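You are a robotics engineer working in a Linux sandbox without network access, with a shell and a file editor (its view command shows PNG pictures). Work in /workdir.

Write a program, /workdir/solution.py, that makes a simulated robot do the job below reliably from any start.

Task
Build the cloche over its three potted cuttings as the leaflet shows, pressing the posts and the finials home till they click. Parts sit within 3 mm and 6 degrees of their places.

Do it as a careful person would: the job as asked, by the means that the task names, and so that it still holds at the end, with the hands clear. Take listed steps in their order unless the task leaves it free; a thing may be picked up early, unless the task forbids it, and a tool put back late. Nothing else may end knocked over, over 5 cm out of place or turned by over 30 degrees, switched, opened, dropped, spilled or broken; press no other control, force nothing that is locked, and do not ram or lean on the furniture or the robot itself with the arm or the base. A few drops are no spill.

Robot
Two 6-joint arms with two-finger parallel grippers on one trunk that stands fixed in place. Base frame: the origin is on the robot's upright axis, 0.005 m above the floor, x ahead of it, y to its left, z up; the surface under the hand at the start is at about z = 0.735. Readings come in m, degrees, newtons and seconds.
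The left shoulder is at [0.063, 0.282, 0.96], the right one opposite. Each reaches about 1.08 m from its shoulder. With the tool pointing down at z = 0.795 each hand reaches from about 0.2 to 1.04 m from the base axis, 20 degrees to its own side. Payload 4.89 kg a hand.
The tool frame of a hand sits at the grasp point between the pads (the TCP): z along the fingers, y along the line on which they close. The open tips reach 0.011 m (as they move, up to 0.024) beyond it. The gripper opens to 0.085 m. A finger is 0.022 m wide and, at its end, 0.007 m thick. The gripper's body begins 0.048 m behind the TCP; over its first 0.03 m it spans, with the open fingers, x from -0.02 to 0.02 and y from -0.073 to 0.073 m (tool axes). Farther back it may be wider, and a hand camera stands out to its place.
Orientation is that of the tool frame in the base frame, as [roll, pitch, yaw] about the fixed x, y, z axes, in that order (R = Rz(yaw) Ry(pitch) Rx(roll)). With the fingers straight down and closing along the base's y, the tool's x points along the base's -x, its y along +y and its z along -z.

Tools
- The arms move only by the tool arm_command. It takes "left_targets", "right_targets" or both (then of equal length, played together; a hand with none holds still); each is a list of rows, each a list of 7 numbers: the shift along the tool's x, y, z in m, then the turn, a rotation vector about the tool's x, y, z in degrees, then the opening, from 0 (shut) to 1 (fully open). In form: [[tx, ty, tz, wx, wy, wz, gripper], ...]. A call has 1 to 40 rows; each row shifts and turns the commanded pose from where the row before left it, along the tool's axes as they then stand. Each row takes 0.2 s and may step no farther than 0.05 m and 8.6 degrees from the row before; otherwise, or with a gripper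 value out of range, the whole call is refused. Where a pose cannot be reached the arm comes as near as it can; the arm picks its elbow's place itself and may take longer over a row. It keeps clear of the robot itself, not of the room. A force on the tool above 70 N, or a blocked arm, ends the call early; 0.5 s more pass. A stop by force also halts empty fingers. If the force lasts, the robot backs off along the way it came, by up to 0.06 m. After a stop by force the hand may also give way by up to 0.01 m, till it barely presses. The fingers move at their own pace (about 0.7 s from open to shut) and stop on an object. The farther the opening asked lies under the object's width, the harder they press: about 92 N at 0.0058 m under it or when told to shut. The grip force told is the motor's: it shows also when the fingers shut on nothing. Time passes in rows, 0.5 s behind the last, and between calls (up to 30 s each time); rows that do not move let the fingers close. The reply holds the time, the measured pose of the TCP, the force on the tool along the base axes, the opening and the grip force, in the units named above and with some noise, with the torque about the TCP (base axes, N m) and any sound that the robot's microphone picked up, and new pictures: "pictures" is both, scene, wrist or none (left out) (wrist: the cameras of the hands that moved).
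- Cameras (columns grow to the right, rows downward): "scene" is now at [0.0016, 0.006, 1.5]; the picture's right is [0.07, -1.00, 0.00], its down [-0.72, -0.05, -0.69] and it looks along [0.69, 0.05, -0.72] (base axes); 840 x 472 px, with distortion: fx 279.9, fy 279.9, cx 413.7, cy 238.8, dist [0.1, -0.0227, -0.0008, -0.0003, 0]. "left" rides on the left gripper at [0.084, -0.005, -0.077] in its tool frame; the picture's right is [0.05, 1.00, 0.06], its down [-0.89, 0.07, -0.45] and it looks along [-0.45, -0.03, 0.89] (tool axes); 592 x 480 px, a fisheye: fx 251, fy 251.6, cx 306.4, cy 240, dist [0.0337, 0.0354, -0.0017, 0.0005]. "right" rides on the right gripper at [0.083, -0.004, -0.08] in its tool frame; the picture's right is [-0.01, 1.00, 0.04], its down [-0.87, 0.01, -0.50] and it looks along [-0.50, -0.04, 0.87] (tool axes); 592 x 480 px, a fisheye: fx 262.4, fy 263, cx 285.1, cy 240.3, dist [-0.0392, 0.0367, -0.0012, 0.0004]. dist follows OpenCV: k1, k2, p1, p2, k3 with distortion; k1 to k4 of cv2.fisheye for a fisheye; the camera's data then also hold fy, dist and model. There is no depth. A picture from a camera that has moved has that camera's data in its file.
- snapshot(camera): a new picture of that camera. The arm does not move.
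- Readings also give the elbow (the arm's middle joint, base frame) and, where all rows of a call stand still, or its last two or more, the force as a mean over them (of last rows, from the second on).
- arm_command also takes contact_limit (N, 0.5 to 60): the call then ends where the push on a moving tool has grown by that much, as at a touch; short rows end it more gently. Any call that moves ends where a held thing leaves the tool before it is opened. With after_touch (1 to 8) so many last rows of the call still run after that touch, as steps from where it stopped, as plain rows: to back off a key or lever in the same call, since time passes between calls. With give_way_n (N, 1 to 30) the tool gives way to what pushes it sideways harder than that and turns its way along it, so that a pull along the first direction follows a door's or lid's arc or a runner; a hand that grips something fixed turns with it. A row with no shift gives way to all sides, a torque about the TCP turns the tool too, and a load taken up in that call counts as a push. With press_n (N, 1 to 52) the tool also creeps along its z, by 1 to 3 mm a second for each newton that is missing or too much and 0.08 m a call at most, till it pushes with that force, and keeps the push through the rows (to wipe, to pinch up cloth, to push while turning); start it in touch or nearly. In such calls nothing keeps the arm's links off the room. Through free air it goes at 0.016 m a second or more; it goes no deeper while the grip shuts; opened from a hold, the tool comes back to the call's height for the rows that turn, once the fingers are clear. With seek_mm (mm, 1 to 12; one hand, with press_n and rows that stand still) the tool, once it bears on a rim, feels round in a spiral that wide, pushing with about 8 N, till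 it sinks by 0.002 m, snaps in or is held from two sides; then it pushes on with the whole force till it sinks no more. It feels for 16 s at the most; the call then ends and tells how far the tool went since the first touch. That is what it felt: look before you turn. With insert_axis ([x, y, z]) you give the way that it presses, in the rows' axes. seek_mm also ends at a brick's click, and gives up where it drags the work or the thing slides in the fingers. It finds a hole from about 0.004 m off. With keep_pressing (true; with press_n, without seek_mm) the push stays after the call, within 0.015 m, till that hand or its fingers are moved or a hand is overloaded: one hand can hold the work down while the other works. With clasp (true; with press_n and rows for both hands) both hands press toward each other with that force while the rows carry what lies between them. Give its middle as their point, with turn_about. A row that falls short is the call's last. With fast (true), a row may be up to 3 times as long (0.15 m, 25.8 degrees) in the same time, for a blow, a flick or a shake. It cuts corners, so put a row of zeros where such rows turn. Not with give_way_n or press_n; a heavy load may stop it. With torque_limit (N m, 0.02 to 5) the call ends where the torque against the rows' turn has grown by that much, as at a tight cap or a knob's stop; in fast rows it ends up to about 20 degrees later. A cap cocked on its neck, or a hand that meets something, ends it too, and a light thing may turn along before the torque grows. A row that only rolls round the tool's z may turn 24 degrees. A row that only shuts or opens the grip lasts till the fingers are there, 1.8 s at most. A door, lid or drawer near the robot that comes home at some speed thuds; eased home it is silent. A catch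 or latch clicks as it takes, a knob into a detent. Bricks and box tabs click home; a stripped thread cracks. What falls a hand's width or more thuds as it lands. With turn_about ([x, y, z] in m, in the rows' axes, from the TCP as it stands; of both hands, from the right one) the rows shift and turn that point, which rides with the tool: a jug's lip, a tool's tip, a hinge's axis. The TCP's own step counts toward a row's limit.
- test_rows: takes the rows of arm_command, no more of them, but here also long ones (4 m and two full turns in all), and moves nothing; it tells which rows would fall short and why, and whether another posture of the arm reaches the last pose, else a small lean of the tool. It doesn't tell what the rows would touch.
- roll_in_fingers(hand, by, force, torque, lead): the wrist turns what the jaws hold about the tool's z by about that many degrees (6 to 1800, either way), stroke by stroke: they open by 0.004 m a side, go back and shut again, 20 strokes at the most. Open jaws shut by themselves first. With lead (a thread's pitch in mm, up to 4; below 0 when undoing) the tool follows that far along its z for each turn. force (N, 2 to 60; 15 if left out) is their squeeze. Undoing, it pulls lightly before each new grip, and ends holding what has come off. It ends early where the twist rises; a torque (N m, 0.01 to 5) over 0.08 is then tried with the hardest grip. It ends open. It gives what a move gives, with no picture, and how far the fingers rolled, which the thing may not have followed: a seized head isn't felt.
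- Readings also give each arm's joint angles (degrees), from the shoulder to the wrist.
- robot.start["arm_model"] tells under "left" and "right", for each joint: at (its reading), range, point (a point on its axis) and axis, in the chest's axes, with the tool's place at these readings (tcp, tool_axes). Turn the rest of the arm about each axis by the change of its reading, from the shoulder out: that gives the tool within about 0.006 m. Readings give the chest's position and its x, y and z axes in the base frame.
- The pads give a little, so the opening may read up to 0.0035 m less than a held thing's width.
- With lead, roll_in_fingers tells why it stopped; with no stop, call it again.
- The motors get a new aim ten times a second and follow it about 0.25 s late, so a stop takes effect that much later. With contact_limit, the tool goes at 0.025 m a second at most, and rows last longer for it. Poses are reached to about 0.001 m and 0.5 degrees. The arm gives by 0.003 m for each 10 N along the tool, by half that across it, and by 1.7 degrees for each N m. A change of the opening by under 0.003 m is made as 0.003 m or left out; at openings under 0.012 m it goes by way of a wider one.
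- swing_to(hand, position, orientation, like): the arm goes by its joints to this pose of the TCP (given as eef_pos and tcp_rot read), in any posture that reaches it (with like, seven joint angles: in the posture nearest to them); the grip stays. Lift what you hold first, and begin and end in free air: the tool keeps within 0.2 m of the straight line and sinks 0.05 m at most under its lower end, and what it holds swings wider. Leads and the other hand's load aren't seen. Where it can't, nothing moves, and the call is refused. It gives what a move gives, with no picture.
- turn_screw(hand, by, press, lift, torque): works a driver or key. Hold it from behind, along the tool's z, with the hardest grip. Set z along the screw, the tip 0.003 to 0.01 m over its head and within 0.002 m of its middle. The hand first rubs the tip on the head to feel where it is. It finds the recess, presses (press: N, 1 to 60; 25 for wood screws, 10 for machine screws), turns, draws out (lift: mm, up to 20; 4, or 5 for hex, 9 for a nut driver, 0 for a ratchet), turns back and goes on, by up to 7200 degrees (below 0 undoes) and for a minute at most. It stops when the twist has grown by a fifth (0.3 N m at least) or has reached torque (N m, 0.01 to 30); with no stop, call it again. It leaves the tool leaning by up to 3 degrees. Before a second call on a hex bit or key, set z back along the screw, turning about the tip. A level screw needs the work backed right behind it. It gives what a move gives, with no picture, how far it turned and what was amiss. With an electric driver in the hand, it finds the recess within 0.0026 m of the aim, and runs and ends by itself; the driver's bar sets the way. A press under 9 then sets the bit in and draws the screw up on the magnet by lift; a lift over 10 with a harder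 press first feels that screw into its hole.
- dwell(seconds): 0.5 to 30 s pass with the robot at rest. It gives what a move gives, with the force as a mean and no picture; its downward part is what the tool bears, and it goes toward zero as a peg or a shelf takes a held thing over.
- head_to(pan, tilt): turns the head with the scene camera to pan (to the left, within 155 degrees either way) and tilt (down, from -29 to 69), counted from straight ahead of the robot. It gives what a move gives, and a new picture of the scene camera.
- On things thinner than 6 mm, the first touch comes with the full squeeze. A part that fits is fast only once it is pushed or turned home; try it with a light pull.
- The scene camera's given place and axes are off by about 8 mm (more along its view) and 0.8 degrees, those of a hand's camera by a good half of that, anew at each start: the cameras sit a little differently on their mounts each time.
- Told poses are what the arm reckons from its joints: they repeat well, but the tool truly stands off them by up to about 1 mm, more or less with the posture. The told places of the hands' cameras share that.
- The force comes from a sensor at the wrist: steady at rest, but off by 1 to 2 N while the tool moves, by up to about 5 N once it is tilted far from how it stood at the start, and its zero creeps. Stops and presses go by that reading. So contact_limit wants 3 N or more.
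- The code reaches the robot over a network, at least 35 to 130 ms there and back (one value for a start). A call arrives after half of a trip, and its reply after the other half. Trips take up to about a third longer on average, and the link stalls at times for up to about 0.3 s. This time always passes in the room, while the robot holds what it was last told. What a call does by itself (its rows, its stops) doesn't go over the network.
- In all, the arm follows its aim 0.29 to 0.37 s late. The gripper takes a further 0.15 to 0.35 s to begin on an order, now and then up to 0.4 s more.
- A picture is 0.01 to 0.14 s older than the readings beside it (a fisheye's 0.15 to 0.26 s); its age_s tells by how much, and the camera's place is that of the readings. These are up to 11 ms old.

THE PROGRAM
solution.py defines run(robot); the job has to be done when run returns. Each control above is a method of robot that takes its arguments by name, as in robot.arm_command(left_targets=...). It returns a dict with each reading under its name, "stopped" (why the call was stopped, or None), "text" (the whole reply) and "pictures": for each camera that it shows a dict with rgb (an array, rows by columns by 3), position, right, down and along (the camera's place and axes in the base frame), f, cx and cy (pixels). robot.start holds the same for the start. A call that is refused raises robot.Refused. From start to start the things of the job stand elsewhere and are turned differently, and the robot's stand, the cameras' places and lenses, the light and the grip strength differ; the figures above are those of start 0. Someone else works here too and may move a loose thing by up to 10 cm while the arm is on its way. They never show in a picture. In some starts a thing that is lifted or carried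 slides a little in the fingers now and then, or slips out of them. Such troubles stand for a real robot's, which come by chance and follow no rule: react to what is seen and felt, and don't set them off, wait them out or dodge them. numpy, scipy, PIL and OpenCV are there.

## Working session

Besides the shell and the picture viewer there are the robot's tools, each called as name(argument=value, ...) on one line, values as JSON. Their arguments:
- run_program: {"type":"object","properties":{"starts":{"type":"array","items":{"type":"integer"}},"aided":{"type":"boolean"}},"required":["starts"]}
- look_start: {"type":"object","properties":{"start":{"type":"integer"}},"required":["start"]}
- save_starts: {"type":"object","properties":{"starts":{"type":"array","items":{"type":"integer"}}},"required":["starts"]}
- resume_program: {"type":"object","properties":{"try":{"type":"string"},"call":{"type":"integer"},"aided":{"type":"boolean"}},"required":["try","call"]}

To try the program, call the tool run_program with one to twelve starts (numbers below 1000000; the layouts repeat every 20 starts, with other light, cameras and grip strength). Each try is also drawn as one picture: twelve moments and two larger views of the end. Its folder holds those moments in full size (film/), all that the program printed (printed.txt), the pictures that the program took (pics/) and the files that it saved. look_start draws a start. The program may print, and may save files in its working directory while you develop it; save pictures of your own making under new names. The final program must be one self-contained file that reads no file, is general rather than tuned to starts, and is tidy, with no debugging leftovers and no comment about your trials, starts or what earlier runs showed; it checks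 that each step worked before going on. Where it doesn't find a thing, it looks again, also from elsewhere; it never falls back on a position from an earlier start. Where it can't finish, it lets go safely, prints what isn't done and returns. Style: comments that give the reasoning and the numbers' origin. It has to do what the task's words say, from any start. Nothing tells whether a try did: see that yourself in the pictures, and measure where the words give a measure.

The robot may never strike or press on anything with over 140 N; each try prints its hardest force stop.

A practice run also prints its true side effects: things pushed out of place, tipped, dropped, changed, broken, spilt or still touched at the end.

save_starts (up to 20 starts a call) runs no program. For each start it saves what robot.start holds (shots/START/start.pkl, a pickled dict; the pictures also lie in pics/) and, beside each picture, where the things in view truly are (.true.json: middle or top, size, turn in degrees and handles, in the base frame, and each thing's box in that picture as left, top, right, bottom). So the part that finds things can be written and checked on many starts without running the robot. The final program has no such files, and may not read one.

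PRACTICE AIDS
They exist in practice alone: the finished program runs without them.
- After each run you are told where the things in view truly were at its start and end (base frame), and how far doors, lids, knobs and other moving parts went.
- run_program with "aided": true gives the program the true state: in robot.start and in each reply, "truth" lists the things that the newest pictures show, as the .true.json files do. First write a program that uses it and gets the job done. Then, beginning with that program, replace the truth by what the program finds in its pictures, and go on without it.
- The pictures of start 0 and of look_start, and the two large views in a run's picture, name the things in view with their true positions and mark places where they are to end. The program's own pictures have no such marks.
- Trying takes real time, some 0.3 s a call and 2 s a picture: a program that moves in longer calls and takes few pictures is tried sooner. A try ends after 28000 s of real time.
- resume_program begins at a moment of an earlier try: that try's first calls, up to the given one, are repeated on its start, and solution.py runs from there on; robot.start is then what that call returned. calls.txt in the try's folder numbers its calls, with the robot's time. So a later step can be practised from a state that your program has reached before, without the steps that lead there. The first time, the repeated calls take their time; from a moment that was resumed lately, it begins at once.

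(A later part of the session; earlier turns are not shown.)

```bash
cd /workdir && cat src/a_motion.py src/b_model.py
```

```text
"""Builds the cloche over its three potted cuttings, in the order of the leaflet.

The hands' cameras map the table. The base, seen from all round, gives the table's height,
the kit's scale and the errors of the cameras' mounts. Then each part is looked at closely,
gripped, lowered into its seat by feel, pressed till it clicks if it is a post or a finial,
and looked at again. After any setback the hands are freed and the table is mapped anew.
"""

import cv2
import numpy as np
from numpy.linalg import inv, norm
from scipy import ndimage
from scipy.optimize import least_squares
from scipy.spatial import ConvexHull
from scipy.spatial.transform import Rotation

MM = 0.001
UP = np.array([0.0, 0.0, 1.0])


class Setback(Exception):
    """A step did not work out, but may be tried again."""


class GiveUp(Exception):
    """The job cannot be carried on."""


# ---------------------------------------------------------------------------
# Poses: 4 x 4 matrices, in metres and degrees
# ---------------------------------------------------------------------------

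def unit(v):
    return v / (norm(v, axis=-1, keepdims=True) + 1e-12)


def make_pose(place=(0, 0, 0), axes=np.eye(3)):
    pose = np.eye(4)
    pose[:3, :3], pose[:3, 3] = axes, place
    return pose


def shift(x=0.0, y=0.0, z=0.0):
    return make_pose((x, y, z))


def turn(x=0.0, y=0.0, z=0.0):
    """The turn with this rotation vector."""
    return make_pose(axes=cv2.Rodrigues(np.radians([x, y, z]))[0])


def swivel(point, yaw):
    """The turn about the upright through this point."""
    return shift(*point) @ turn(z=yaw) @ shift(*-point)


def turn_vector(pose):
    return Rotation.from_matrix(pose[:3, :3]).as_rotvec(degrees=True)


def apply(pose, points):
    return np.asarray(points) @ pose[:3, :3].T + pose[:3, 3]


def bearing(v):
    return np.degrees(np.arctan2(v[1], v[0]))


def angle_between(a, b):
    return np.degrees(np.arctan2(norm(np.cross(a, b)), np.dot(a, b)))


def distance(a, b):
    return norm(a[:3, 3] - b[:3, 3])


def turn_between(a, b):
    return norm(turn_vector(inv(a) @ b))


FINGERS_DOWN = turn(y=180)


def tool_axes(yaw=0.0, lean=0.0):
    """Fingers down and the camera behind them; a lean points the fingers ahead."""
    return turn(z=yaw) @ turn(y=-lean) @ FINGERS_DOWN


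# ---------------------------------------------------------------------------
# The arms
# ---------------------------------------------------------------------------

FULL_OPENING = 0.085
MAX_STRETCH = 0.803     # shoulder to wrist; the links add up to 0.817, the arm stops 10 mm short
MAX_ROLL = 170          # the last joint's range is 175 degrees either way
ROW_STEP, ROW_TURN, MAX_ROWS = 0.045, 8.2, 40      # just inside the limits of arm_command
GIVE_ALONG, GIVE_ACROSS = 0.3 * MM, 0.15 * MM      # how far the arm gives for each newton
TOUCH = 4.0             # N; the force reading is off by up to 2 N while the tool moves


def tip_reach(opening):
    """How far the fingertips stand beyond the TCP: 24 mm shut, 11 mm open, on an arc."""
    return 0.024 - 0.013 * (opening / FULL_OPENING) ** 2.8


class Hand:
    """One arm with its gripper: its readings, what it can reach, and its moves."""

    def __init__(self, robot, side):
        self.robot, self.side = robot, side
        self.sign = 1 if side == "left" else -1
        model = robot.start["arm_model"][side]
        self.shoulder = np.add(robot.start["chest position"], model["point"][0])
        self.mount = np.zeros(6)        # correction of the camera's told place, see View
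        self.sounds = []
        self.read(robot.start)
        self.aim = self.pose            # the commanded pose, from which the rows step on
        self.opening = min(self.width, FULL_OPENING)

    def read(self, reply):
        axes = Rotation.from_euler("xyz", reply[self.side + "_tcp_rot"], degrees=True)
        self.pose = make_pose(reply[self.side + "_eef_pos"], axes.as_matrix())
        self.width = reply[self.side + "_width"]
        self.squeeze = reply[self.side + "_grip_force"]
        self.force = np.array(reply.get(self.side + "_mean force",
                                        reply[self.side + "_wrist_force"]))
        self.torque = np.array(reply[self.side + "_torque"])
        if reply.get("heard"):
            self.sounds.append(str(reply["heard"]))

    def wrist(self, place, along):
        """The wrist's two joint centres and two axes, for a TCP and a finger direction.

        From arm_model: the last two axes cross 0.242 m behind the TCP and 0.134 m
        beside the arm's plane, and the axis before them lies 0.1 m farther back.
        """
        outer = place - 0.242 * along
        out = outer - self.shoulder
        swing = np.arctan2(out[1], out[0]) + self.sign * np.arcsin(min(1, 0.134 / norm(out[:2])))
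        across = np.array([-np.sin(swing), np.cos(swing), 0.0])
        link = unit(np.cross(along, across))
        return outer, outer - 0.1 * link, across, link

    def posture(self, pose):
        """The arm's stretch, the wrist's sideways bend and its roll at this pose."""
        _, inner, across, link = self.wrist(pose[:3, 3], pose[:3, 2])
        roll = bearing([-pose[:3, 0] @ link, pose[:3, 1] @ link])
        return norm(inner - self.shoulder), angle_between(pose[:3, 2], across) - 90, roll

    def drawn_in(self, pose, stretch=MAX_STRETCH):
        """This pose, moved level towards the shoulder till it is within reach."""
        for _ in range(4):
            excess = self.posture(pose)[0] - stretch
            if excess <= 0:
                break
            pose = shift(*(excess * unit(self.shoulder[:2] - pose[:2, 3]))) @ pose
        return pose

    def spheres(self, pose, opening):
        """Centres and radii of balls that fill the fingers, the body, the camera and the wrist."""
        half, tip = opening / 2, tip_reach(opening)
        balls = [(0, 0, z, 0.04) for z in np.arange(-0.125, -0.25, -0.03)]
        balls += [(0, 0, -0.07, 0.025), (-0.04, 0, -0.1, 0.024),
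                  (0.05, 0, -0.115, 0.015), (0.086, -0.003, -0.097, 0.022)]
        for s in (-1, 1):
            for x in (-0.0065, 0.0065):
                balls += [(x, s * (half + 0.004), tip - 0.004, 0.005),
                          (x, s * (half + 0.008), tip - 0.014, 0.007),
                          (x, s * (half + 0.008), tip - 0.028, 0.007),
                          (1.5 * x, s * (half + 0.008), tip - 0.046, 0.01),
                          (1.5 * x, s * (half + 0.025), tip - 0.05, 0.01),
                          (1.5 * x, s * (half * 0.6 + 0.04), tip - 0.072, 0.012),
                          (1.5 * x, s * (half * 0.2 + 0.056), tip - 0.094, 0.012)]
        balls = np.array(balls)
        outer, inner, across, _ = self.wrist(pose[:3, 3], pose[:3, 2])
        links = [outer, (outer + inner) / 2] + [inner + self.sign * d * across
                                                for d in (0, 0.065, 0.13)]
        return (np.vstack([apply(pose, balls[:, :3]), links]),
                np.r_[balls[:, 3], np.full(len(links), 0.06)])

    def line(self, start, end, step):
        """Poses along a straight line; the wrist rolls the way that keeps it within its range."""
        rolls = self.posture(start)[2], self.posture(end)[2]
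        count = max(1, int(np.ceil(distance(start, end) / step)))
        while True:
            poses = [start]
            for t in np.arange(1, count) / count:
                mixed = (1 - t) * start + t * end
                place, along = mixed[:3, 3], unit(mixed[:3, 2])
                link = self.wrist(place, along)[3]
                axes = np.column_stack([-link, np.cross(link, along), along])
                poses.append(make_pose(place, axes) @ turn(z=(1 - t) * rolls[0] + t * rolls[1]))
            poses.append(end)
            worst = max(turn_between(a, b) for a, b in zip(poses, poses[1:]))
            if worst <= ROW_TURN:
                return poses[1:]
            count = max(count + 1, int(count * worst / ROW_TURN))

    def play(self, poses, **options):
        """Runs through these poses, a row each; returns why it was stopped, or None."""
        for first in range(0, len(poses), MAX_ROWS):
            path = [self.aim] + poses[first:first + MAX_ROWS]
            steps = [inv(a) @ b for a, b in zip(path, path[1:])]
            rows = [np.r_[s[:3, 3], turn_vector(s), self.opening / FULL_OPENING].tolist()
                    for s in steps]
            reply = self.robot.arm_command(**{self.side + "_targets": rows}, **options)
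            self.read(reply)
            if reply["stopped"]:
                self.aim = self.stopping_place(path)
                return reply["stopped"]
            self.aim = path[-1]
        return None

    def stopping_place(self, path):
        """After a stop the commanded pose lies on the path, as far along as the tool got."""
        places = [a @ turn(*(t * turn_vector(inv(a) @ b))) + shift(*(t * (b - a)[:3, 3])) - shift()
                  for a, b in zip(path, path[1:])
                  for t in [np.clip((self.pose - a)[:3, 3] @ (b - a)[:3, 3]
                                    / (distance(a, b) ** 2 + 1e-12), 0, 1)]]
        nearest = min(places, key=lambda place: distance(place, self.pose))
        return nearest if self.is_at(nearest) else self.pose

    def is_at(self, pose):
        """Whether the tool is at this pose, but for the play of the joints."""
        return distance(pose, self.pose) < 2 * MM and turn_between(pose, self.pose) < 1

    def move(self, *corners, step=ROW_STEP, rest=0, **options):
        """Straight moves through these poses, with a still row at each corner to keep it sharp."""
        poses = [self.aim]
        for corner in corners:
            poses += self.line(poses[-1], corner, step) + [corner]
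        return self.play(poses[1:-1] + [poses[-1]] * rest, **options)

    def settle(self, pose, points, within):
        """Brings these points of the tool's frame to within so much of their level places.

        Each joint sticks a little short of its aim or beyond it, by chance, and ignores
        small corrections. So the tool backs off and comes anew till it happens to be close.
        """
        self.move(pose)
        for attempt in range(12):
            miss = norm((apply(self.pose, points) - apply(pose, points))[:, :2], axis=1).max()
            if miss < within * (1 + attempt / 12):
                break
            # A miss that keeps coming back is no chance, so a share of each one is corrected.
            error = inv(self.aim) @ self.pose
            self.aim = self.aim @ shift(*(0.3 * error[:3, 3])) @ turn(*(0.3 * turn_vector(error)))
            side = (-1) ** attempt
            away = shift(0, side * 2.5 * MM, 4 * MM) @ pose @ turn(0.6 * side, 0.6, side)
            self.play([away, away, pose])

    def sink(self, depth, step, limit=TOUCH):
        """Goes down by this much or till the tool touches something; tells whether it did."""
        return self.move(shift(z=-depth) @ self.aim, step=step, contact_limit=limit) is not None

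    def tare(self):
        """Takes the sensor's zero, in free air and with whatever the hand holds."""
        self.play([self.aim] * 3)
        self.zero = self.force, self.torque

    def push(self):
        return self.force - self.zero[0]

    def twist(self, point):
        """The torque on the tool about the upright through this point."""
        return (self.torque - self.zero[1] + np.cross(self.pose[:3, 3] - point, self.push()))[2]

    def relax(self):
        """Takes the load off the arm by aiming where the tool is."""
        self.move(make_pose(self.pose[:3, 3], self.aim[:3, :3]), step=8 * MM)

    def grips(self, width):
        """Whether the fingers press on something this wide; the pads give by up to 1 mm."""
        return self.squeeze > 3 and abs(self.width - width) < 2.5 * MM

    def set_opening(self, opening):
        self.opening = float(np.clip(opening, 0, FULL_OPENING))
        self.play([self.aim])


# ---------------------------------------------------------------------------
# The kit. Sizes are in mm, measured on the parts; all of them share one scale.
# A part's origin is the middle of its foot, its x runs along it and its z up.
# ---------------------------------------------------------------------------

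CORNERS, SIDES = [(1, 1), (-1, 1), (-1, -1), (1, -1)], [(1, 0), (0, 1), (-1, 0), (0, -1)]
BASE_LENGTH, BASE_WIDTH, BASE_TOP = 202.0, 144.9, 24.7
SOCKET_X, SOCKET_Y = 85.9, 57.3
SOCKETS = [(a * SOCKET_X, b * SOCKET_Y) for a, b in CORNERS]
WELL_PITCH, WELL_FLOOR, POT_RIM = 49.4, 7.5, 46.2
POST_WIDTH, TENON, POST_SHOULDER, POST_LENGTH = 19.0, 15.2, 119.7, 131.5
PANE_LENGTHS, PANE_THICKNESS, PANE_HEIGHT = {"short pane": 104.8, "long pane": 162.1}, 4.1, 103.1
FRAME_BAR, FRAME_HEIGHT, ROOF_LIP = 20.8, 13.4, 6.2
FRAME_FOOT, ROOF_FOOT = 129.9, 136.5    # over the table, once they are seated
RIDGE_TOP, RIDGE_PIN_X, RIDGE_PIN = 58.1, 76.3, 9.5
FINIAL_RADIUS, FINIAL_LENGTH = 7.65, 29.7
POST_PITCH, POST_FLOOR = 47.7, 6.9      # in their stand
PANE_PITCH, PANE_FLOOR = 34.1, 7.8
COVERS = ("roof", "frame")              # the parts that hide all under them, from the top


def block(length, width, low, high, x=0.0, y=0.0):
    return [(x + a * length / 2, y + b * width / 2, z) for a, b in CORNERS for z in (low, high)]


def ring(radius, z, x=0.0, y=0.0, sides=20):
    return [(x + radius * np.cos(a), y + radius * np.sin(a), z)
            for a in np.arange(sides) * 2 * np.pi / sides]


class Solid:
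    """A convex piece of a part."""

    def __init__(self, stuff, corners):
        self.stuff, self.corners = stuff, corners
        self.hull = ConvexHull(corners)
        self.planes = np.unique(self.hull.equations.round(7), axis=0)
        self.middle = (corners.max(0) + corners.min(0)) / 2
        self.half = (corners.max(0) - corners.min(0)) / 2

    def distance(self, points):
        """A close lower bound of the distance to these points; below 0 inside."""
        to_faces = (points @ self.planes[:, :3].T + self.planes[:, 3]).max(-1)
        to_box = norm(np.maximum(abs(points - self.middle) - self.half, 0), axis=-1)
        return np.where(to_box > 0, np.maximum(to_faces, to_box), to_faces)

    def hides(self, eye, points):
        """Which of these points lie behind the solid."""
        near = self.planes[:, :3] @ eye + self.planes[:, 3]
        far = points @ self.planes[:, :3].T + self.planes[:, 3]
        crossing = near / (near - far + 1e-15)
        entry = np.where(near > far, crossing, 0).max(1, initial=0)
        return entry < np.where(near > far, 1, crossing).min(1, initial=1)

    def edges(self):
        """The ends of each edge, and the normals of the two faces that meet in it."""
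        normals = self.hull.equations[:, :3]
        for face, neighbours in enumerate(self.hull.neighbors):
            for across, other in enumerate(neighbours):
                if other > face and normals[face] @ normals[other] < 0.9999:
                    ends = self.corners[np.delete(self.hull.simplices[face], across)]
                    yield ends[0], ends[1], normals[face], normals[other]


def edge_samples(solids, markings):
    """Points along a part's edges, each with the edge's direction and its faces' normals."""
    edges = [edge for solid in solids if solid.stuff not in ("leaf", "glass")
             for edge in solid.edges() if norm(edge[1] - edge[0]) > 0.5 * MM]
    edges += [(a, b, *[UP if a[2] else -UP] * 2)
              for line in markings for a, b in zip(line, np.roll(line, -1, 0))]
    samples = []
    for a, b, left, right in edges:
        # Short edges tell as much about a pose as long ones, so they are sampled more densely.
        count = max(1, round(0.6 * (norm(b - a) / MM) ** 0.7))
        samples += [(a + (b - a) * (i + 1) / (count + 1), unit(b - a), left, right)
                    for i in range(count)]
    samples = np.array(samples)
    points, _, left, right = samples.transpose(1, 0, 2)
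    covered = [solid.distance(points + (one - other / 2) * 0.2 * MM) < 0
               for solid in solids for one, other in ((left, right), (right, left))]
    return samples[~np.any(covered, 0)]


def kit_solids():
    """Each part as convex pieces. Leaves and the roof's glass hide things but have no edges."""
    ribs = [block(6.7, 6.7, TENON, POST_SHOULDER, a * 6.05, b * 6.05) for a, b in CORNERS]
    post = ribs + [block(7.6, 7.6, TENON, POST_SHOULDER), block(10.9, 10.9, 0, TENON),
                   ring(2.9, POST_SHOULDER, sides=10) + ring(2.9, 128.2, sides=10)
                   + ring(1.3, POST_LENGTH, sides=10)]
    frame = [bar for s in (-1, 1) for bar in (
        block(2 * SOCKET_X + FRAME_BAR, FRAME_BAR, 0, FRAME_HEIGHT, y=s * SOCKET_Y),
        block(FRAME_BAR, 2 * SOCKET_Y + FRAME_BAR, 0, FRAME_HEIGHT, x=s * SOCKET_X))]
    rafters = [block(3.4, 0.1, 9.7, 12.7, x, s * 59) + block(3.4, 0.1, 48.5, 51.5, x, s * 8)
               for x in (-86.2, -29.8, 29.8, 86.2) for s in (-1, 1)]
    roof = rafters + [block(179, 121.7, ROOF_LIP, 12.8), block(179, 17.1, 49.3, RIDGE_TOP),
                      block(64, 11, RIDGE_TOP, 76.5)]
    pins = [ring(2.5, RIDGE_TOP, x, sides=10) + ring(2.5, RIDGE_TOP + RIDGE_PIN, x, sides=10)
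            for x in (-RIDGE_PIN_X, RIDGE_PIN_X)]
    return {
        "base": {"paint": [block(BASE_LENGTH, BASE_WIDTH, 0, BASE_TOP)]},
        "pot": {"clay": [ring(13.7, 0) + ring(18.4, 32.5), ring(20.2, 32.5) + ring(20.2, POT_RIM)],
                "leaf": [(ring(17, POT_RIM) + ring(19, 70) + ring(12, 85))[::2]]},
        "post": {"steel": post},
        **{name: {"acrylic": [block(length, PANE_THICKNESS, 0, PANE_HEIGHT)]}
           for name, length in PANE_LENGTHS.items()},
        "frame": {"paint": frame},
        "roof": {"paint": roof, "steel": pins,
                 "glass": [block(168, 116, 7, 8) + block(168, 15, 46, 47)]},
        "finial": {"brass": [ring(7.3, 0) + ring(7.3, 18.5) + ring(0.8, FINIAL_LENGTH)]},
        "post stand": {"wood": [block(200, 46, 0, 21.5)]},
        "pane stand": {"wood": [block(95, 137.5, 0, 28.2)]},
    }


def kit_markings():
    """The rims of the holes in the parts' tops and feet."""
    return {"base": [block(12.5, 12.5, BASE_TOP, BASE_TOP, x, y)[::2] for x, y in SOCKETS]
            + [ring(17.1, BASE_TOP, i * WELL_PITCH) for i in (-1, 0, 1)],
            "pot": [ring(18.3, POT_RIM)],
            "frame": [ring(3.9, FRAME_HEIGHT, x, y, sides=10) for x, y in SOCKETS],
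            "finial": [ring(3.6, 0, sides=14)]}


NOWHERE = shift(z=-10)      # where a part is put that has not been found
BITE = 0.018                # how far the fingers reach over a fallen pane's edge
PINCH = shift(z=tip_reach(0) - BITE / 2)    # the middle of that, on the tool


def grips_at(height, beyond, leans, y=0.0):
    """Grips from above on a point that lies this far beyond the TCP, with these leans."""
    return [shift(0, y * MM, height * MM) @ tool_axes(0, lean) @ shift(z=-beyond * MM)
            for lean in leans]


class Kind:
    """What the parts of one name have in common.

    turns: in how many ways round it looks the same. width: where it is gripped.
    room: by how much more the fingers open. squeeze: by how much less they shut.
    grips: poses of the tool on it. seats: its poses on the base.
    holds: how near to its foot the pads may come when it lies, the best first.
    lift: how far it rises before it is free. depth: how far it sinks into its seat.
    feet: the points that have to find their way in. play: by how much they may miss.
    """

    def __init__(self, name, scale, turns=2, width=0, room=18, squeeze=None, grips=(),
                 seats=(), holds=(), lift=10, depth=0, feet=((0, 0, 0),), play=0.4, clicks=False):
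        def scaled(pose):
            return make_pose(pose[:3, 3] * scale, pose[:3, :3])

        size = scale * MM
        self.name, self.clicks, self.holds = name, clicks, np.multiply(holds, size)
        self.solids = [Solid(stuff, np.array(corners) * size)
                       for stuff, pieces in kit_solids()[name].items() for corners in pieces]
        self.edges = edge_samples(self.solids, [np.array(line) * size
                                                for line in kit_markings().get(name, [])])
        self.corners = np.vstack([solid.corners for solid in self.solids])
        self.turns = [turn(z=360 * i / turns) for i in range(turns)]
        self.width, self.opening = width * size, width * size + room * MM
        self.shut = 0.0 if squeeze is None else self.width - squeeze * MM
        self.grips = [way @ scaled(grip) for way in self.turns for grip in grips]
        self.seats = [shift(x * size, y * size, z * size) @ turn(z=yaw) for x, y, z, yaw in seats]
        self.lift, self.depth, self.play = lift * size, depth * size, play * MM
        self.feet, self.height = np.array(feet) * size, self.corners[:, 2].max()
        self.lying = shift(-self.height / 2, 0, self.width / 2) @ turn(y=90)    # its top towards x
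        self.upside_down = shift(z=self.height) @ turn(x=180)

    def lying_grips(self, leans, anywhere=False):
        """Grips on the lying part, with the hand leaning over its top (below 0: over its foot).

        The lower corner of the 22 mm wide pads is 2 mm off the table.
        """
        grips = []
        for start in self.holds if anywhere else self.holds[:1]:
            for lean in leans:
                along, rise, _ = 0.011 * abs(turn(z=lean)[:3, 0])
                tips = shift(self.width / 2 - 2 * MM - rise, 0, start + along + 6 * MM * (lean < 0))
                grips += [tips @ turn(y=-90) @ tool_axes(0, -lean) @ shift(z=-tip_reach(0))
                          @ turn(z=yaw) for yaw in (0, 180)]
        return grips

    def edge_grips(self):
        """Grips on a pane's sides and corners. Where it lies low, the fingers come aslant to it."""
        half = self.solids[0].half - BITE / 2
        return [shift(a * half[0], 0, self.height / 2 + b * half[2])
                @ tool_axes(0, lean - bearing([b, a])) @ turn(z=yaw) @ turn(x=slant) @ inv(PINCH)
                for a, b in CORNERS + SIDES for lean in (-30, 0, 30)
                for yaw in (0, 180) for slant in range(-45, 46, 15)]

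    def squared(self, grip):
        """What becomes of a grip as the pads turn a pane to lie flat between them."""
        if self.name not in PANE_LENGTHS:
            return grip
        return grip @ PINCH @ turn(x=np.degrees(np.arctan(grip[1, 2] / grip[1, 1]))) @ inv(PINCH)


def make_kit(scale):
    pane = dict(width=4.15, grips=grips_at(PANE_HEIGHT - 12, 10, (0, 8, 16)), lift=26,
                depth=FRAME_FOOT - BASE_TOP, play=0.35)
    handling = {
        # 4 mm of squeeze are some 30 N, on the pot's rim alone; with under 2 mm the jaws hunt.
        "pot": dict(turns=24, width=40.2, room=16.5, squeeze=4, depth=BASE_TOP - WELL_FLOOR,
                    grips=grips_at(39, 11, range(0, 61, 10)), holds=[22], play=1.0,
                    seats=[(i * WELL_PITCH, 0, WELL_FLOOR, 0) for i in (-1, 0, 1)]),
        "post": dict(turns=4, width=19, room=14, grips=grips_at(100, 11, (0, 10, 20)), lift=20,
                     seats=[(x, y, BASE_TOP - TENON, 0) for x, y in SOCKETS], depth=TENON,
                     holds=[81, 91, 71, 51, 31, 16], play=0.5, clicks=True),
        "short pane": dict(pane, seats=[(s * SOCKET_X, 0, BASE_TOP, 90) for s in (-1, 1)],
                           feet=[(s * 52, 0, 0) for s in (-1, 1)]),
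        "long pane": dict(pane, seats=[(0, s * SOCKET_Y, BASE_TOP, 0) for s in (-1, 1)],
                          feet=[(s * 81, 0, 0) for s in (-1, 1)]),
        "frame": dict(width=20.9, grips=grips_at(2, 24, (0,), y=SOCKET_Y), play=0.7,
                      seats=[(0, 0, FRAME_FOOT, 0)], depth=POST_LENGTH - POST_SHOULDER,
                      feet=[(x, y, 0) for x, y in SOCKETS]),
        "roof": dict(width=11.4, grips=grips_at(69, 17, (0, 10, 20)) + grips_at(72, 17, (30, 40)),
                     seats=[(0, 0, ROOF_FOOT, 0)], depth=ROOF_LIP,
                     feet=[(s * 74, 0, 0) for s in (-1, 1)]),
        "finial": dict(turns=24, width=2 * FINIAL_RADIUS, room=14, grips=grips_at(4, 24, (0,)),
                       seats=[(s * RIDGE_PIN_X, 0, ROOF_FOOT + RIDGE_TOP, 0) for s in (-1, 1)],
                       holds=[2], depth=RIDGE_PIN, clicks=True),
    }
    return {name: Kind(name, scale, **handling.get(name, {})) for name in kit_solids()}


class Part:
    """One thing. Its pose is kept relative to what carries it: a hand, a stand or the base."""

    def __init__(self, kind, local, carrier=None):
        self.kind, self.name = kind, kind.name
        self.local, self.carrier = local, carrier
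        self.haunts = []    # (pose, carrier): where it may be if it is lost from the hand
        self.is_laid_handy = False

    @property
    def pose(self):
        return self.local if self.carrier is None else self.carrier.pose @ self.local

    def put(self, pose, carrier=None):
        self.carrier = carrier
        self.local = pose if carrier is None else inv(carrier.pose) @ pose

    def is_found(self):
        return self.pose[2, 3] > 0

    def is_astray(self):
        """Whether it may rest at any height and tilt; a finial is too small to tell that."""
        return bool(self.haunts) and self.carrier is None and self.name != "finial"

    def is_fallen_pane(self):
        return self.name in PANE_LENGTHS and self.carrier is None

    def is_upright(self):
        return self.pose[2, 2] > 0.7 and not self.is_fallen_pane()

    def grips(self):
        """The grips by which it can be set upright."""
        if self.is_fallen_pane():
            return [grip for grip in self.kind.edge_grips() if self.way_off(grip)[2] > 0.5]
        return self.kind.grips if self.is_upright() else self.kind.lying_grips((30, 45, 60))

    def way_off(self, grip):
        """The direction from which the fingers come to this grip, and in which it is lifted."""
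        if self.is_fallen_pane():
            return -(self.pose @ grip)[:3, 2]
        return self.pose[:3, 2] if self.is_upright() else UP

    def shifting_grips(self):
        """The grips by which it can be put elsewhere as it stands or lies, even from a corner."""
        kind = self.kind
        if not self.is_upright():
            return kind.lying_grips(range(-45, 31, 15), anywhere=True) or self.grips()
        # At 40 degrees the pads' lower corner dips by 7 mm.
        leaning = grips_at(10, 24, (20, 40)) if self.name == "finial" else []
        return kind.grips + [way @ grip for way in kind.turns for grip in leaning]

    def middle(self):
        return apply(self.pose, UP * self.kind.height / 2)

    def corners(self):
        return apply(self.pose, self.kind.corners)

    def clearance(self, centres, radii):
        """The least gap between this part and some balls."""
        points = apply(inv(self.pose), centres)
        return min((solid.distance(points) - radii).min() for solid in self.kind.solids)
```

```bash
cd /workdir && cat src/c_vision.py src/c_find.py
```

```text
# ---------------------------------------------------------------------------
# Seeing: the parts' edges are fitted to those in the hands' pictures
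# ---------------------------------------------------------------------------

PROFILE_STEP = 0.5      # pixels between the samples across an edge
FAINT_EDGE = 0.06       # a step in colour of this share of the brightness counts half


def nudge(amounts):
    """The small move by these three shifts in mm and three turns in degrees."""
    return shift(*np.multiply(amounts[:3], MM)) @ turn(*amounts[3:])


def gripper_solids(opening):
    """What the camera sees of its own gripper, in the tool's frame and a little too large."""
    half, tip = opening / 2 / MM, tip_reach(opening) / MM
    shapes = [block(78, 100, -130, -56)]
    for s in (-1, 1):
        shapes += [block(24, 9, tip - 40, tip + 1, y=s * (half + 4.7)),
                   block(17, 11, tip - 50, tip - 4, y=s * (half + 13)),
                   block(42, 32, tip - 52, tip - 36, y=s * (half + 17))
                   + block(42, 70, -75, -50, y=s * 42)]
    return [Solid("gripper", np.array(shape) * MM) for shape in shapes]


class View:
    """A picture from a hand's fisheye camera."""

    def __init__(self, picture, hand):
        self.hand, self.tool, self.gripper = hand, hand.pose, gripper_solids(hand.width)
        axes = np.column_stack([picture["right"], picture["down"], picture["along"]])
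        self.told = make_pose(picture["position"], Rotation.from_matrix(axes).as_matrix())
        self.focal = np.array([picture["f"], picture["fy"]])
        self.centre = np.array([picture["cx"], picture["cy"]])
        self.distortion = np.r_[1, picture["dist"]][::-1]
        self.rgb = np.asarray(picture["rgb"], np.float32)

    @property
    def pose(self):
        return self.told @ nudge(self.hand.mount)

    def project(self, points):
        seen = apply(inv(self.pose), points)
        aside = norm(seen[..., :2], axis=-1, keepdims=True) + 1e-12
        angle = np.arctan2(aside, seen[..., 2:])
        spread = angle * np.polyval(self.distortion, angle ** 2)
        return self.centre + self.focal * seen[..., :2] / aside * spread

    def shows(self, points, parts=()):
        """Which of these points are in the lens's circle, behind neither the gripper nor a part."""
        pixels = self.project(points)
        size = np.array(self.rgb.shape[1::-1])
        shown = np.all((pixels > 3) & (pixels < size - 4), 1)
        shown &= norm(pixels - size / 2, axis=1) < 0.47 * size[0]
        for pose, solids in [(self.tool, self.gripper)] + [(p.pose, p.kind.solids) for p in parts]:
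            eye, local = apply(inv(pose), self.pose[:3, 3]), apply(inv(pose), points)
            for solid in solids:
                if solid.stuff != "acrylic":
                    shown[shown] = ~solid.hides(eye, local[shown])
        return shown


def ramp(value, low, high):
    return np.clip((value - low) / (high - low), 0, 1)


def sample(image, pixels):
    return cv2.remap(image, pixels.astype(np.float32), None, cv2.INTER_LINEAR,
                     borderMode=cv2.BORDER_REPLICATE)


class Outline:
    """The edges that a part should show in a view, and what the picture has across each."""

    def __init__(self, view, part, parts, reach):
        self.view = view
        points, along, left, right = part.kind.edges.transpose(1, 0, 2)
        gaze = unit(points - apply(inv(part.pose), view.pose[:3, 3]))
        facing = (left * gaze).sum(1) < 0, (right * gaze).sum(1) < 0
        bend = (left * right).sum(1)
        # The facets of a round side meet at a flat angle; they show only against the background.
        rounded = (bend > 0.7) & (bend < 0.9999)
        keep = np.where(rounded, facing[0] ^ facing[1], facing[0] | facing[1])
        keep &= abs((along * gaze).sum(1)) < 0.985
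        just_outside = points + (left + right) * 0.15 * MM
        keep[keep] = view.shows(apply(part.pose, just_outside[keep]), parts)
        self.points = apply(part.pose, points[keep])
        self.pixels = view.project(self.points)
        tangents = unit(view.project(apply(part.pose, (points + along * MM)[keep])) - self.pixels)
        self.normals = tangents[:, ::-1] * [1, -1]
        self.offsets = np.arange(-reach, reach + PROFILE_STEP / 2, PROFILE_STEP)
        self.steps = np.zeros((len(self.points), len(self.offsets)))
        if keep.any():
            across = self.pixels[:, None] + self.offsets[:, None] * self.normals[:, None]
            colours = np.mean([sample(view.rgb, across + t * tangents[:, None])
                               for t in (-1.5, -0.5, 0.5, 1.5)], 0)
            slope = ndimage.gaussian_filter1d(colours, 1.1, 1, order=1, mode="nearest")
            # A change of hue tells a part from its shadow, so it counts double.
            slope = (2 * slope - slope.mean(2, keepdims=True)) / PROFILE_STEP
            self.steps = norm(slope, axis=2) / (colours.mean((1, 2))[:, None] + 20)

    def peaks(self):
        """The strength (0 to 1) of the picture's edges along each profile, and their places."""
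        before, here, after = (np.roll(self.steps, k, 1) for k in (1, 0, -1))
        is_peak = (here > before) & (here >= after)
        is_peak[:, [0, 1, -2, -1]] = False
        between = (after - before) / np.where(is_peak, 4 * here - 2 * before - 2 * after, np.inf)
        return (is_peak * here ** 2 / (here ** 2 + FAINT_EDGE ** 2),
                self.offsets + between * PROFILE_STEP)

    def match(self, expected, within):
        """The picture's edge nearest to each expected place, and how far it can be trusted."""
        strengths, places = self.peaks()
        trust = strengths * np.exp(-0.5 * ((places.T - expected).T / within) ** 2)
        best = np.arange(len(trust)), trust.argmax(1)
        return places[best], trust[best]

    def moved(self, move):
        """By how many pixels each edge moves across itself when the part is moved so."""
        return ((self.view.project(apply(move, self.points)) - self.pixels) * self.normals).sum(1)


def shares(slopes):
    """Weights that give a few edges across a part as much say as the many along it."""
    ways = unit(slopes)
    spread = ways.T @ ways / max(len(ways), 1) + 0.04 * np.eye(ways.shape[1])
    leverage = ((ways @ inv(spread)) * ways).sum(1)
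    return leverage / (leverage.sum() + 1e-9)


def search(strengths, slopes):
    """The move within -1..1 on each axis that lays the most edges on strong ones.

    slopes tells how many pixels each edge moves for each axis. Random moves are tried
    on blurred profiles, then ever closer round the best ones on ever sharper profiles.
    """
    random = np.random.default_rng(0)
    rows, weights = np.arange(len(slopes)), shares(slopes)
    best, spread = np.zeros((1, slopes.shape[1])), 1.0
    sweep = np.sqrt((slopes ** 2).sum(1) @ weights)
    for keep in (60, 30, 10, 1):
        blur = max(0.6, sweep * spread / 14) / PROFILE_STEP
        bell = -0.5 * (np.arange(-int(3 * blur), int(3 * blur) + 1) / blur) ** 2
        field = np.exp(ndimage.grey_dilation(np.log(strengths + 1e-6), structure=bell[None]))
        tries = best[random.integers(len(best), size=2500)]
        tries = np.vstack([best, tries + random.uniform(-spread, spread, tries.shape)]).clip(-1, 1)
        columns = np.rint(tries @ slopes.T / PROFILE_STEP + field.shape[1] // 2).astype(int)
        scores = field[rows, columns.clip(0, field.shape[1] - 1)] @ weights
        scores -= 0.02 * (tries ** 2).sum(1)    # of equally good moves, the smallest wins
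        best, spread = tries[np.argsort(-scores)[:keep]], spread / 3
    return best[0]


def landmarks(part, parts):
    """What a part is known by: itself and its load, or the frame or roof that covers them."""
    load = [other for other in parts if other.carrier is part]
    covers = [other for name in COVERS for other in load if other.name == name]
    return covers[:1] or [part] + load


def outlines_of(part, views, parts, reach):
    return [Outline(view, piece, parts, reach)
            for view in views for piece in landmarks(part, parts)]


def overlap(finial, views, parts):
    """How well a finial's silhouette meets the yellow in the pictures, from 0 to 1."""
    middle, both, either = finial.middle(), 0.0, 1.0
    for view in views:
        eye = view.pose[:3, 3]
        across = np.linalg.svd([middle - eye])[2][1:]
        points = middle + np.mgrid[-26:27, -26:27].reshape(2, -1).T @ across * MM
        points = points[view.shows(points, [part for part in parts if part is not finial])]
        if len(points):
            logs = np.log(sample(view.rgb, view.project(points)[None])[0] + 4)
            yellow = logs[:, 1] - logs[:, 2] - np.median(logs[:, 1] - logs[:, 2])
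            full = np.clip(np.percentile(yellow, 93), 0.15, 0.4)    # it fills a tenth of the window
            yellow = ramp(yellow, 0.4 * full, full)
            behind = apply(inv(finial.pose), np.vstack([eye, 2 * points - eye]))
            covered = finial.kind.solids[0].hides(behind[0], behind[1:])
            both += np.minimum(yellow, covered).sum()
            either += np.maximum(yellow, covered).sum()
    return both / either


def agreement(part, views, parts):
    """How well a part suits the pictures where it is thought to be, from 0 to 1."""
    outlines = outlines_of(part, views, parts, 4)
    trust = np.concatenate([o.match(0, 0.7)[1] for o in outlines])
    slopes = np.vstack([np.column_stack([o.moved(shift(*step)) for step in MM * np.eye(3)])
                        for o in outlines])
    by_edges = trust @ shares(slopes) * len(trust) / (len(trust) + 3)
    # The highlights on brass are sharper than its outline, so edges alone may get it reversed.
    return (by_edges + 2 * overlap(part, views, parts)) / 3 if part.name == "finial" else by_edges


def fit(part, views, parts, spans, pivot=None):
    """Moves a part so that its edges meet the pictures'; returns their agreement.

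    spans: how far it may be off, as for nudge, in the frame of the pivot (by default the
    level frame at the part's middle). parts: all that may hide it, itself included.
    """
    pivot = shift(*part.middle()) if pivot is None else pivot
    axes = np.diag(spans)[np.flatnonzero(spans)]
    amounts = np.zeros(len(axes))

    def move(step):
        return pivot @ nudge((amounts + step) @ axes) @ inv(pivot @ nudge(amounts @ axes))

    for reach, share in ((50, 1.0), (14, 0.25), (4, 0), (4, 0)):
        outlines = outlines_of(part, views, parts, reach)
        slopes = np.vstack([np.column_stack([o.moved(move(step)) / 0.01
                                             for step in 0.01 * np.eye(len(axes))])
                            for o in outlines])
        if len(slopes) < 8:
            return 0.0
        step = np.zeros(len(axes))
        if share:
            every = len(slopes) // 700 + 1
            strengths = np.vstack([o.peaks()[0] for o in outlines])
            step = share * search(strengths[::every], share * slopes[::every])
        else:
            for within in (1.0, 0.7, 0.7):
                places, trust = np.hstack([o.match(o.moved(move(step)), within) for o in outlines])
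                # Neighbouring samples err alike, so together they count as a dozen
                # measurements of 0.3 pixels each, against the spans as two sigmas.
                weighted = slopes.T * trust * 12 / 0.3 ** 2 / len(trust)
                step = np.linalg.solve(weighted @ slopes + 4 * np.eye(len(axes)),
                                       weighted @ places - 4 * amounts)
        part.put(move(step) @ part.pose, part.carrier)
        amounts = amounts + step
    return agreement(part, views, parts)


def calibrate(base, close_views, far_views, hands):
    """Finds the cameras' mounts and the base's pose together; returns the base's true scale.

    The close views look at the base from all round, so that an error of a mount moves it
    another way in each of them, while an error of its own pose moves it the same way.
    The far views then tell a larger base from a nearer camera.
    """
    start, matches = base.pose, []
    for view in close_views:
        fit(base, [view], [base], (14, 14, 16, 0, 0, 4))
        outline = Outline(view, base, [base], 4)
        matches.append((outline, inv(base.pose), *outline.match(0, 1.5)))
        base.put(start)

    def set_up(x):
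        for hand, mount in zip(hands, x[5:].reshape(-1, 6)):
            hand.mount = mount
        base.put(start @ nudge([*x[:3], 0, 0, x[3]]))
        return base.pose @ np.diag([*[1 + x[4] / 100] * 3, 1])

    def misses(x):
        scaled = set_up(x)
        # The mounts are off by some 4 mm and half a degree.
        return np.concatenate([(outline.moved(scaled @ back) - places) * np.sqrt(trust)
                               for outline, back, places, trust in matches]
                              + [x[5:] / np.tile([4, 4, 4, 0.5, 0.5, 0.5], len(hands))])

    x = np.zeros(5 + 6 * len(hands))
    for within in (2.0, 1.2, 0.8, 0.6, 0.6):
        x = least_squares(misses, x, loss="soft_l1", f_scale=0.4).x
        scaled, back = set_up(x), inv(base.pose)
        matches = [(outline, back, *outline.match(outline.moved(scaled @ back), within))
                   for outline in outlines_of(base, close_views + far_views, [base], 10)]
    return 1 + x[4] / 100


# ---------------------------------------------------------------------------
# Finding the parts on the table, roughly
# ---------------------------------------------------------------------------

CELL = 2.5 * MM
PLAN_X, PLAN_Y = np.arange(0.25, 1.15, CELL), np.arange(-0.75, 0.75, CELL)


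def plan_points(height, every=1):
    x, y = np.meshgrid(PLAN_X[::every], PLAN_Y[::every])
    return np.dstack([x, y, np.full_like(x, height)])


def signs(view, table):
    """For each kind of surface, how much each pixel looks like it, from 0 to 1.

    Colours are taken as logarithms against the table's, which cancels the light's and the
    camera's cast. So measured, red over green is -0.25 for the paint and the panes' edges,
    0.15 for brass and 0.6 for clay and leaves. Blue over green is -0.65 for brass in good
    light and -0.2 in glare.
    """
    logs = np.log(cv2.GaussianBlur(view.rgb, (0, 0), 0.7) + 4)
    middle = plan_points(table, 8)[15:-15, 12:-14].reshape(-1, 3)
    middle = middle[view.shows(middle)]
    if len(middle):
        logs -= np.median(sample(logs, view.project(middle)[None])[0], 0)
    red, light, blue = logs[..., 0] - logs[..., 1], logs[..., 1], logs[..., 2] - logs[..., 1]
    disc = cv2.getStructuringElement(cv2.MORPH_ELLIPSE, (9, 9))
    # Upright edges all run towards the pixel that lies straight below the camera.
    rows, columns = np.indices(light.shape)
    outward = unit(np.dstack([columns, rows]) - view.project(view.pose[:3, 3] - UP))
    across, down = cv2.Scharr(light, -1, 1, 0) / 32, cv2.Scharr(light, -1, 0, 1) / 32
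    upright = (abs(across * outward[..., 1] - down * outward[..., 0])
               - 2 * abs(across * outward[..., 0] + down * outward[..., 1])).astype(np.float32)
    return {
        "table": (ramp(abs(red), 0.15, 0.08) * ramp(abs(blue), 0.2, 0.12)
                  * ramp(light, -0.45, -0.25)),
        "paint": ramp(red, -0.08, -0.2),
        "leaf": ramp(red, 0.25, 0.45) * ramp(blue, -0.7, -0.4),
        "brass": (ramp(blue + np.maximum(red, 0) / 2, -0.07, -0.3)
                  * ramp(abs(red - 0.15), 0.35, 0.23)),
        "acrylic": (ramp(cv2.morphologyEx(red, cv2.MORPH_BLACKHAT, disc), 0.02, 0.1)
                    * ramp(light, -0.4, -0.2)),
        "tint": ramp(red, -0.02, -0.09) * ramp(light, -0.7, -0.4),     # seen through a pane
        # A post mirrors what is round it: lying, the sky. Standing, it shows by its dark grooves.
        "sky": ramp(blue, 0.04, 0.14) * ramp(red, -0.2, -0.12),
        "groove": ramp(cv2.dilate(upright, None), 0.02, 0.1) * ramp(abs(red - 0.05), 0.25, 0.15),
    }


def small_spots(layer):
    """A layer without whatever is longer than 50 mm, such as the hedge's yellow leaves."""
    half = round(0.025 / CELL)
    longer = np.zeros_like(layer)
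    for angle in np.radians(np.arange(0, 180, 10)):
        end = np.rint(half * np.array([np.cos(angle), np.sin(angle)])).astype(int)
        line = cv2.line(np.zeros((2 * half + 1,) * 2, np.uint8), half - end, half + end, 1)
        longer = np.maximum(longer, cv2.morphologyEx(layer, cv2.MORPH_OPEN, line))
    return np.maximum(layer - cv2.dilate(longer, None, iterations=2), 0)


class Plan:
    """The table as seen from straight above, put together from several views."""

    def __init__(self, views, table, scale):
        self.views, self.table, self.size = views, table, scale * MM
        self.signs = [signs(view, table) for view in views]
        # The fence and the hedge have specks of every colour, but no table round them.
        self.on_table = ndimage.gaussian_filter(self.layer("table", 0), 0.03 / CELL) ** 2

    def layer(self, surface, height):
        """The signs of a surface at a height in mm: the views agree only on what is that high."""
        points = plan_points(self.table + height * self.size, 4)
        cells = np.dstack(np.meshgrid(np.arange(len(PLAN_X)), np.arange(len(PLAN_Y)))) / 4
        total, weights = 0.0, 0.02
        for view, found in zip(self.views, self.signs):
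            away = norm(points - view.pose[:3, 3], axis=2)
            shown = view.shows(points.reshape(-1, 3)).reshape(away.shape)
            weight = sample((shown / (1 + (away / 0.35) ** 6)).astype(np.float32), cells)
            pixels = sample(view.project(points).astype(np.float32), cells)
            total, weights = total + weight * sample(found[surface], pixels), weights + weight
        return total / weights

    def uprights(self):
        """The signs of standing posts: grooves that show at all heights, or all but one."""
        return np.sort([self.layer("groove", z) for z in (40, 60, 80, 100)], 0)[:2].mean(0)

    def stencil(self, shapes, yaw):
        """A filter that adds up the means over some (weight, outline in mm) shapes."""
        half = int(max(abs(np.array(shape)[:, :2]).sum(1).max() for _, shape in shapes)
                   * self.size / CELL) + 1
        stencil = np.zeros((2 * half + 1,) * 2, np.float32)
        for weight, shape in shapes:
            corners = apply(turn(z=yaw), shape)[:, :2] * self.size / CELL + half
            fine = np.zeros((4 * len(stencil),) * 2, np.float32)
            cv2.fillConvexPoly(fine, cv2.convexHull(np.rint(4 * corners + 1.5).astype(np.int32)), 1)
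            stencil += weight * 16 / fine.sum() * cv2.resize(fine, stencil.shape,
                                                             interpolation=cv2.INTER_AREA)
        return stencil

    def matches(self, layers, yaws=(0,), count=4, apart=0.03):
        """The poses on the table that suit some (layer, shapes) pairs best."""
        scores, angles = np.full(layers[0][0].shape, -np.inf), np.zeros(layers[0][0].shape)
        for yaw in yaws:
            score = sum(cv2.filter2D(layer, -1, self.stencil(shapes, yaw))
                        for layer, shapes in layers)
            angles[score > scores], scores = yaw, np.maximum(score, scores)
        points, found, least = plan_points(self.table), [], max(0.02, scores.max() / 8)
        while len(found) < count and scores.max() > least:
            cell = np.unravel_index(scores.argmax(), scores.shape)
            found.append(shift(*points[cell]) @ turn(z=angles[cell]))
            scores[norm(points - points[cell], axis=2) < apart] = -np.inf
        return found

    def unexplained_tint(self, parts):
        """For each view: 1 where the table is tinted, -1 where it is bare, 0 behind these parts."""
        for view, found in zip(self.views, self.signs):
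            tint = found["tint"] - (1 - found["tint"]) * found["table"]
            for corners in [apply(part.pose, solid.corners) for part in parts
                            for solid in part.kind.solids if solid.stuff != "wood"]:
                pixels = view.project((corners[:, None] + corners).reshape(-1, 3) / 2)
                cv2.fillConvexPoly(tint, cv2.convexHull(np.rint(pixels).astype(np.int32)), 0)
            yield view, cv2.GaussianBlur(tint, (0, 0), 2)

    def fallen_panes(self, pane, parts):
        """Poses at which a pane has the most tint behind it and the least round it.

        The best of many random poses near the kit climb on by ever smaller random steps.
        """
        random, tints = np.random.default_rng(0), list(self.unexplained_tint(parts))
        half, steps = pane.kind.solids[0].half, (-1.12, -0.88, -0.3, 0.3, 0.88, 1.12)
        grid = np.array([(a, 0, b) for a in steps for b in steps])
        weights = np.where(abs(grid).max(1) < 1, 1 / 16, -1 / 20)

        def score(middles, attitudes):
            axes, total = attitudes.as_matrix(), 0.0
            points = middles[:, None] + grid * half @ axes.transpose(0, 2, 1)
            for view, tint in tints:    # a view counts by how large the pane looks in it
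                gaze = middles - view.pose[:3, 3]
                size = abs((unit(gaze) * axes[:, :, 1]).sum(1)) / (0.1 + (gaze ** 2).sum(1))
                total = total + size * (sample(tint, view.project(points)) @ weights)
            return np.where(middles[:, 2] - abs(axes[:, 2]) @ half > self.table - 4 * MM, total, -99)

        ground = np.vstack([part.corners() for part in parts])
        middles = random.uniform(ground.min(0) - 0.05, ground.max(0) + 0.05, (30000, 3))
        attitudes = Rotation.from_quat(random.normal(size=(len(middles), 4)))
        middles[:, 2] = self.table + abs(attitudes.as_matrix()[:, 2]) @ half
        best = np.argsort(-score(middles, attitudes))[:60]
        for spread in np.geomspace(0.02, 0.001, 30):
            tries = np.repeat(best, 40)
            moves = random.normal(0, spread, (2, len(tries), 3))
            moves[:, ::40] = 0
            middles = middles[tries] + moves[0]
            attitudes = Rotation.from_rotvec(moves[1] / half[2]) * attitudes[tries]
            scores = score(middles, attitudes)
            best = scores.reshape(-1, 40).argmax(1) + np.arange(0, len(tries), 40)
        return [make_pose(middles[i], attitudes[i].as_matrix()) @ shift(z=-half[2])
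                for i in best[np.argsort(-scores[best])[:12]]]

    def candidates(self, part, pieces):
        """The places on the table where these landmarks of a part show, the clearest first."""
        def patch(length, width, x=0.0, y=0.0):
            return block(length, width, 0, 0, x, y)

        def contrast(length, width, margin, weight=1.0, place=(0, 0)):
            """The mean over a rectangle less the mean over a margin round it."""
            inner, outer = length * width, (length + 2 * margin) * (width + 2 * margin)
            weight *= outer / (outer - inner)
            return [(weight, patch(length, width, *place)),
                    (-weight, patch(length + 2 * margin, width + 2 * margin, *place))]

        name, yaws = pieces[0].name, range(0, 180, 4)
        foot = (pieces[0].pose[2, 3] - part.pose[2, 3]) / self.size
        slots = [(piece.name, piece.local[:2, 3] / self.size) for piece in pieces[1:]]
        if name == "base":
            shapes = contrast(BASE_LENGTH, BASE_WIDTH, 20)
            return self.matches([(self.layer("paint", BASE_TOP), shapes)], yaws, apart=0.1)
        if name == "frame":
            shapes = contrast(151, 94, 21, -0.8) + contrast(192, 135, 20, 0.4)
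            return self.matches([(self.layer("paint", foot + FRAME_HEIGHT), shapes)],
                                yaws, apart=0.1)
        if name == "roof":
            return self.matches([(self.layer("paint", foot + RIDGE_TOP), contrast(178, 17, 25)),
                                 (self.layer("paint", foot + 12), contrast(178, 122, 25, 0.5))],
                                yaws, count=10, apart=0.05)
        if name == "pot":
            layers = [(self.layer("leaf", z), contrast(32, 32, 8, 0.5)) for z in (40, 60)]
            return self.matches(layers, count=8, apart=0.035)
        if name == "finial":
            layer = small_spots(self.layer("brass", 9)) * self.on_table
            return self.matches([(layer, contrast(22, 12, 10))], range(0, 180, 15), 6, apart=0.02)
        if name == "post":
            lying = self.matches([(self.layer("sky", POST_WIDTH), contrast(110, POST_WIDTH, 12))],
                                 yaws, count=3, apart=0.06)
            return ([place @ part.kind.lying for place in lying]
                    + self.matches([(self.uprights(), contrast(16, 16, 16))], count=6))
        if name == "post stand" and slots:
            shapes = [s for _, place in slots for s in contrast(16, 16, 16, 1 / len(slots), place)]
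            return self.matches([(self.uprights(), shapes)], range(0, 360, 4), count=3)
        if name == "pane stand" and slots:
            layer = self.layer("acrylic", PANE_FLOOR + PANE_HEIGHT)
            shapes = [s for pane, place in slots
                      for s in contrast(PANE_LENGTHS[pane], 4, 12, 1 / len(slots), place)]
            return self.matches([(layer, shapes)], range(0, 360, 3), count=3)
        return []
```

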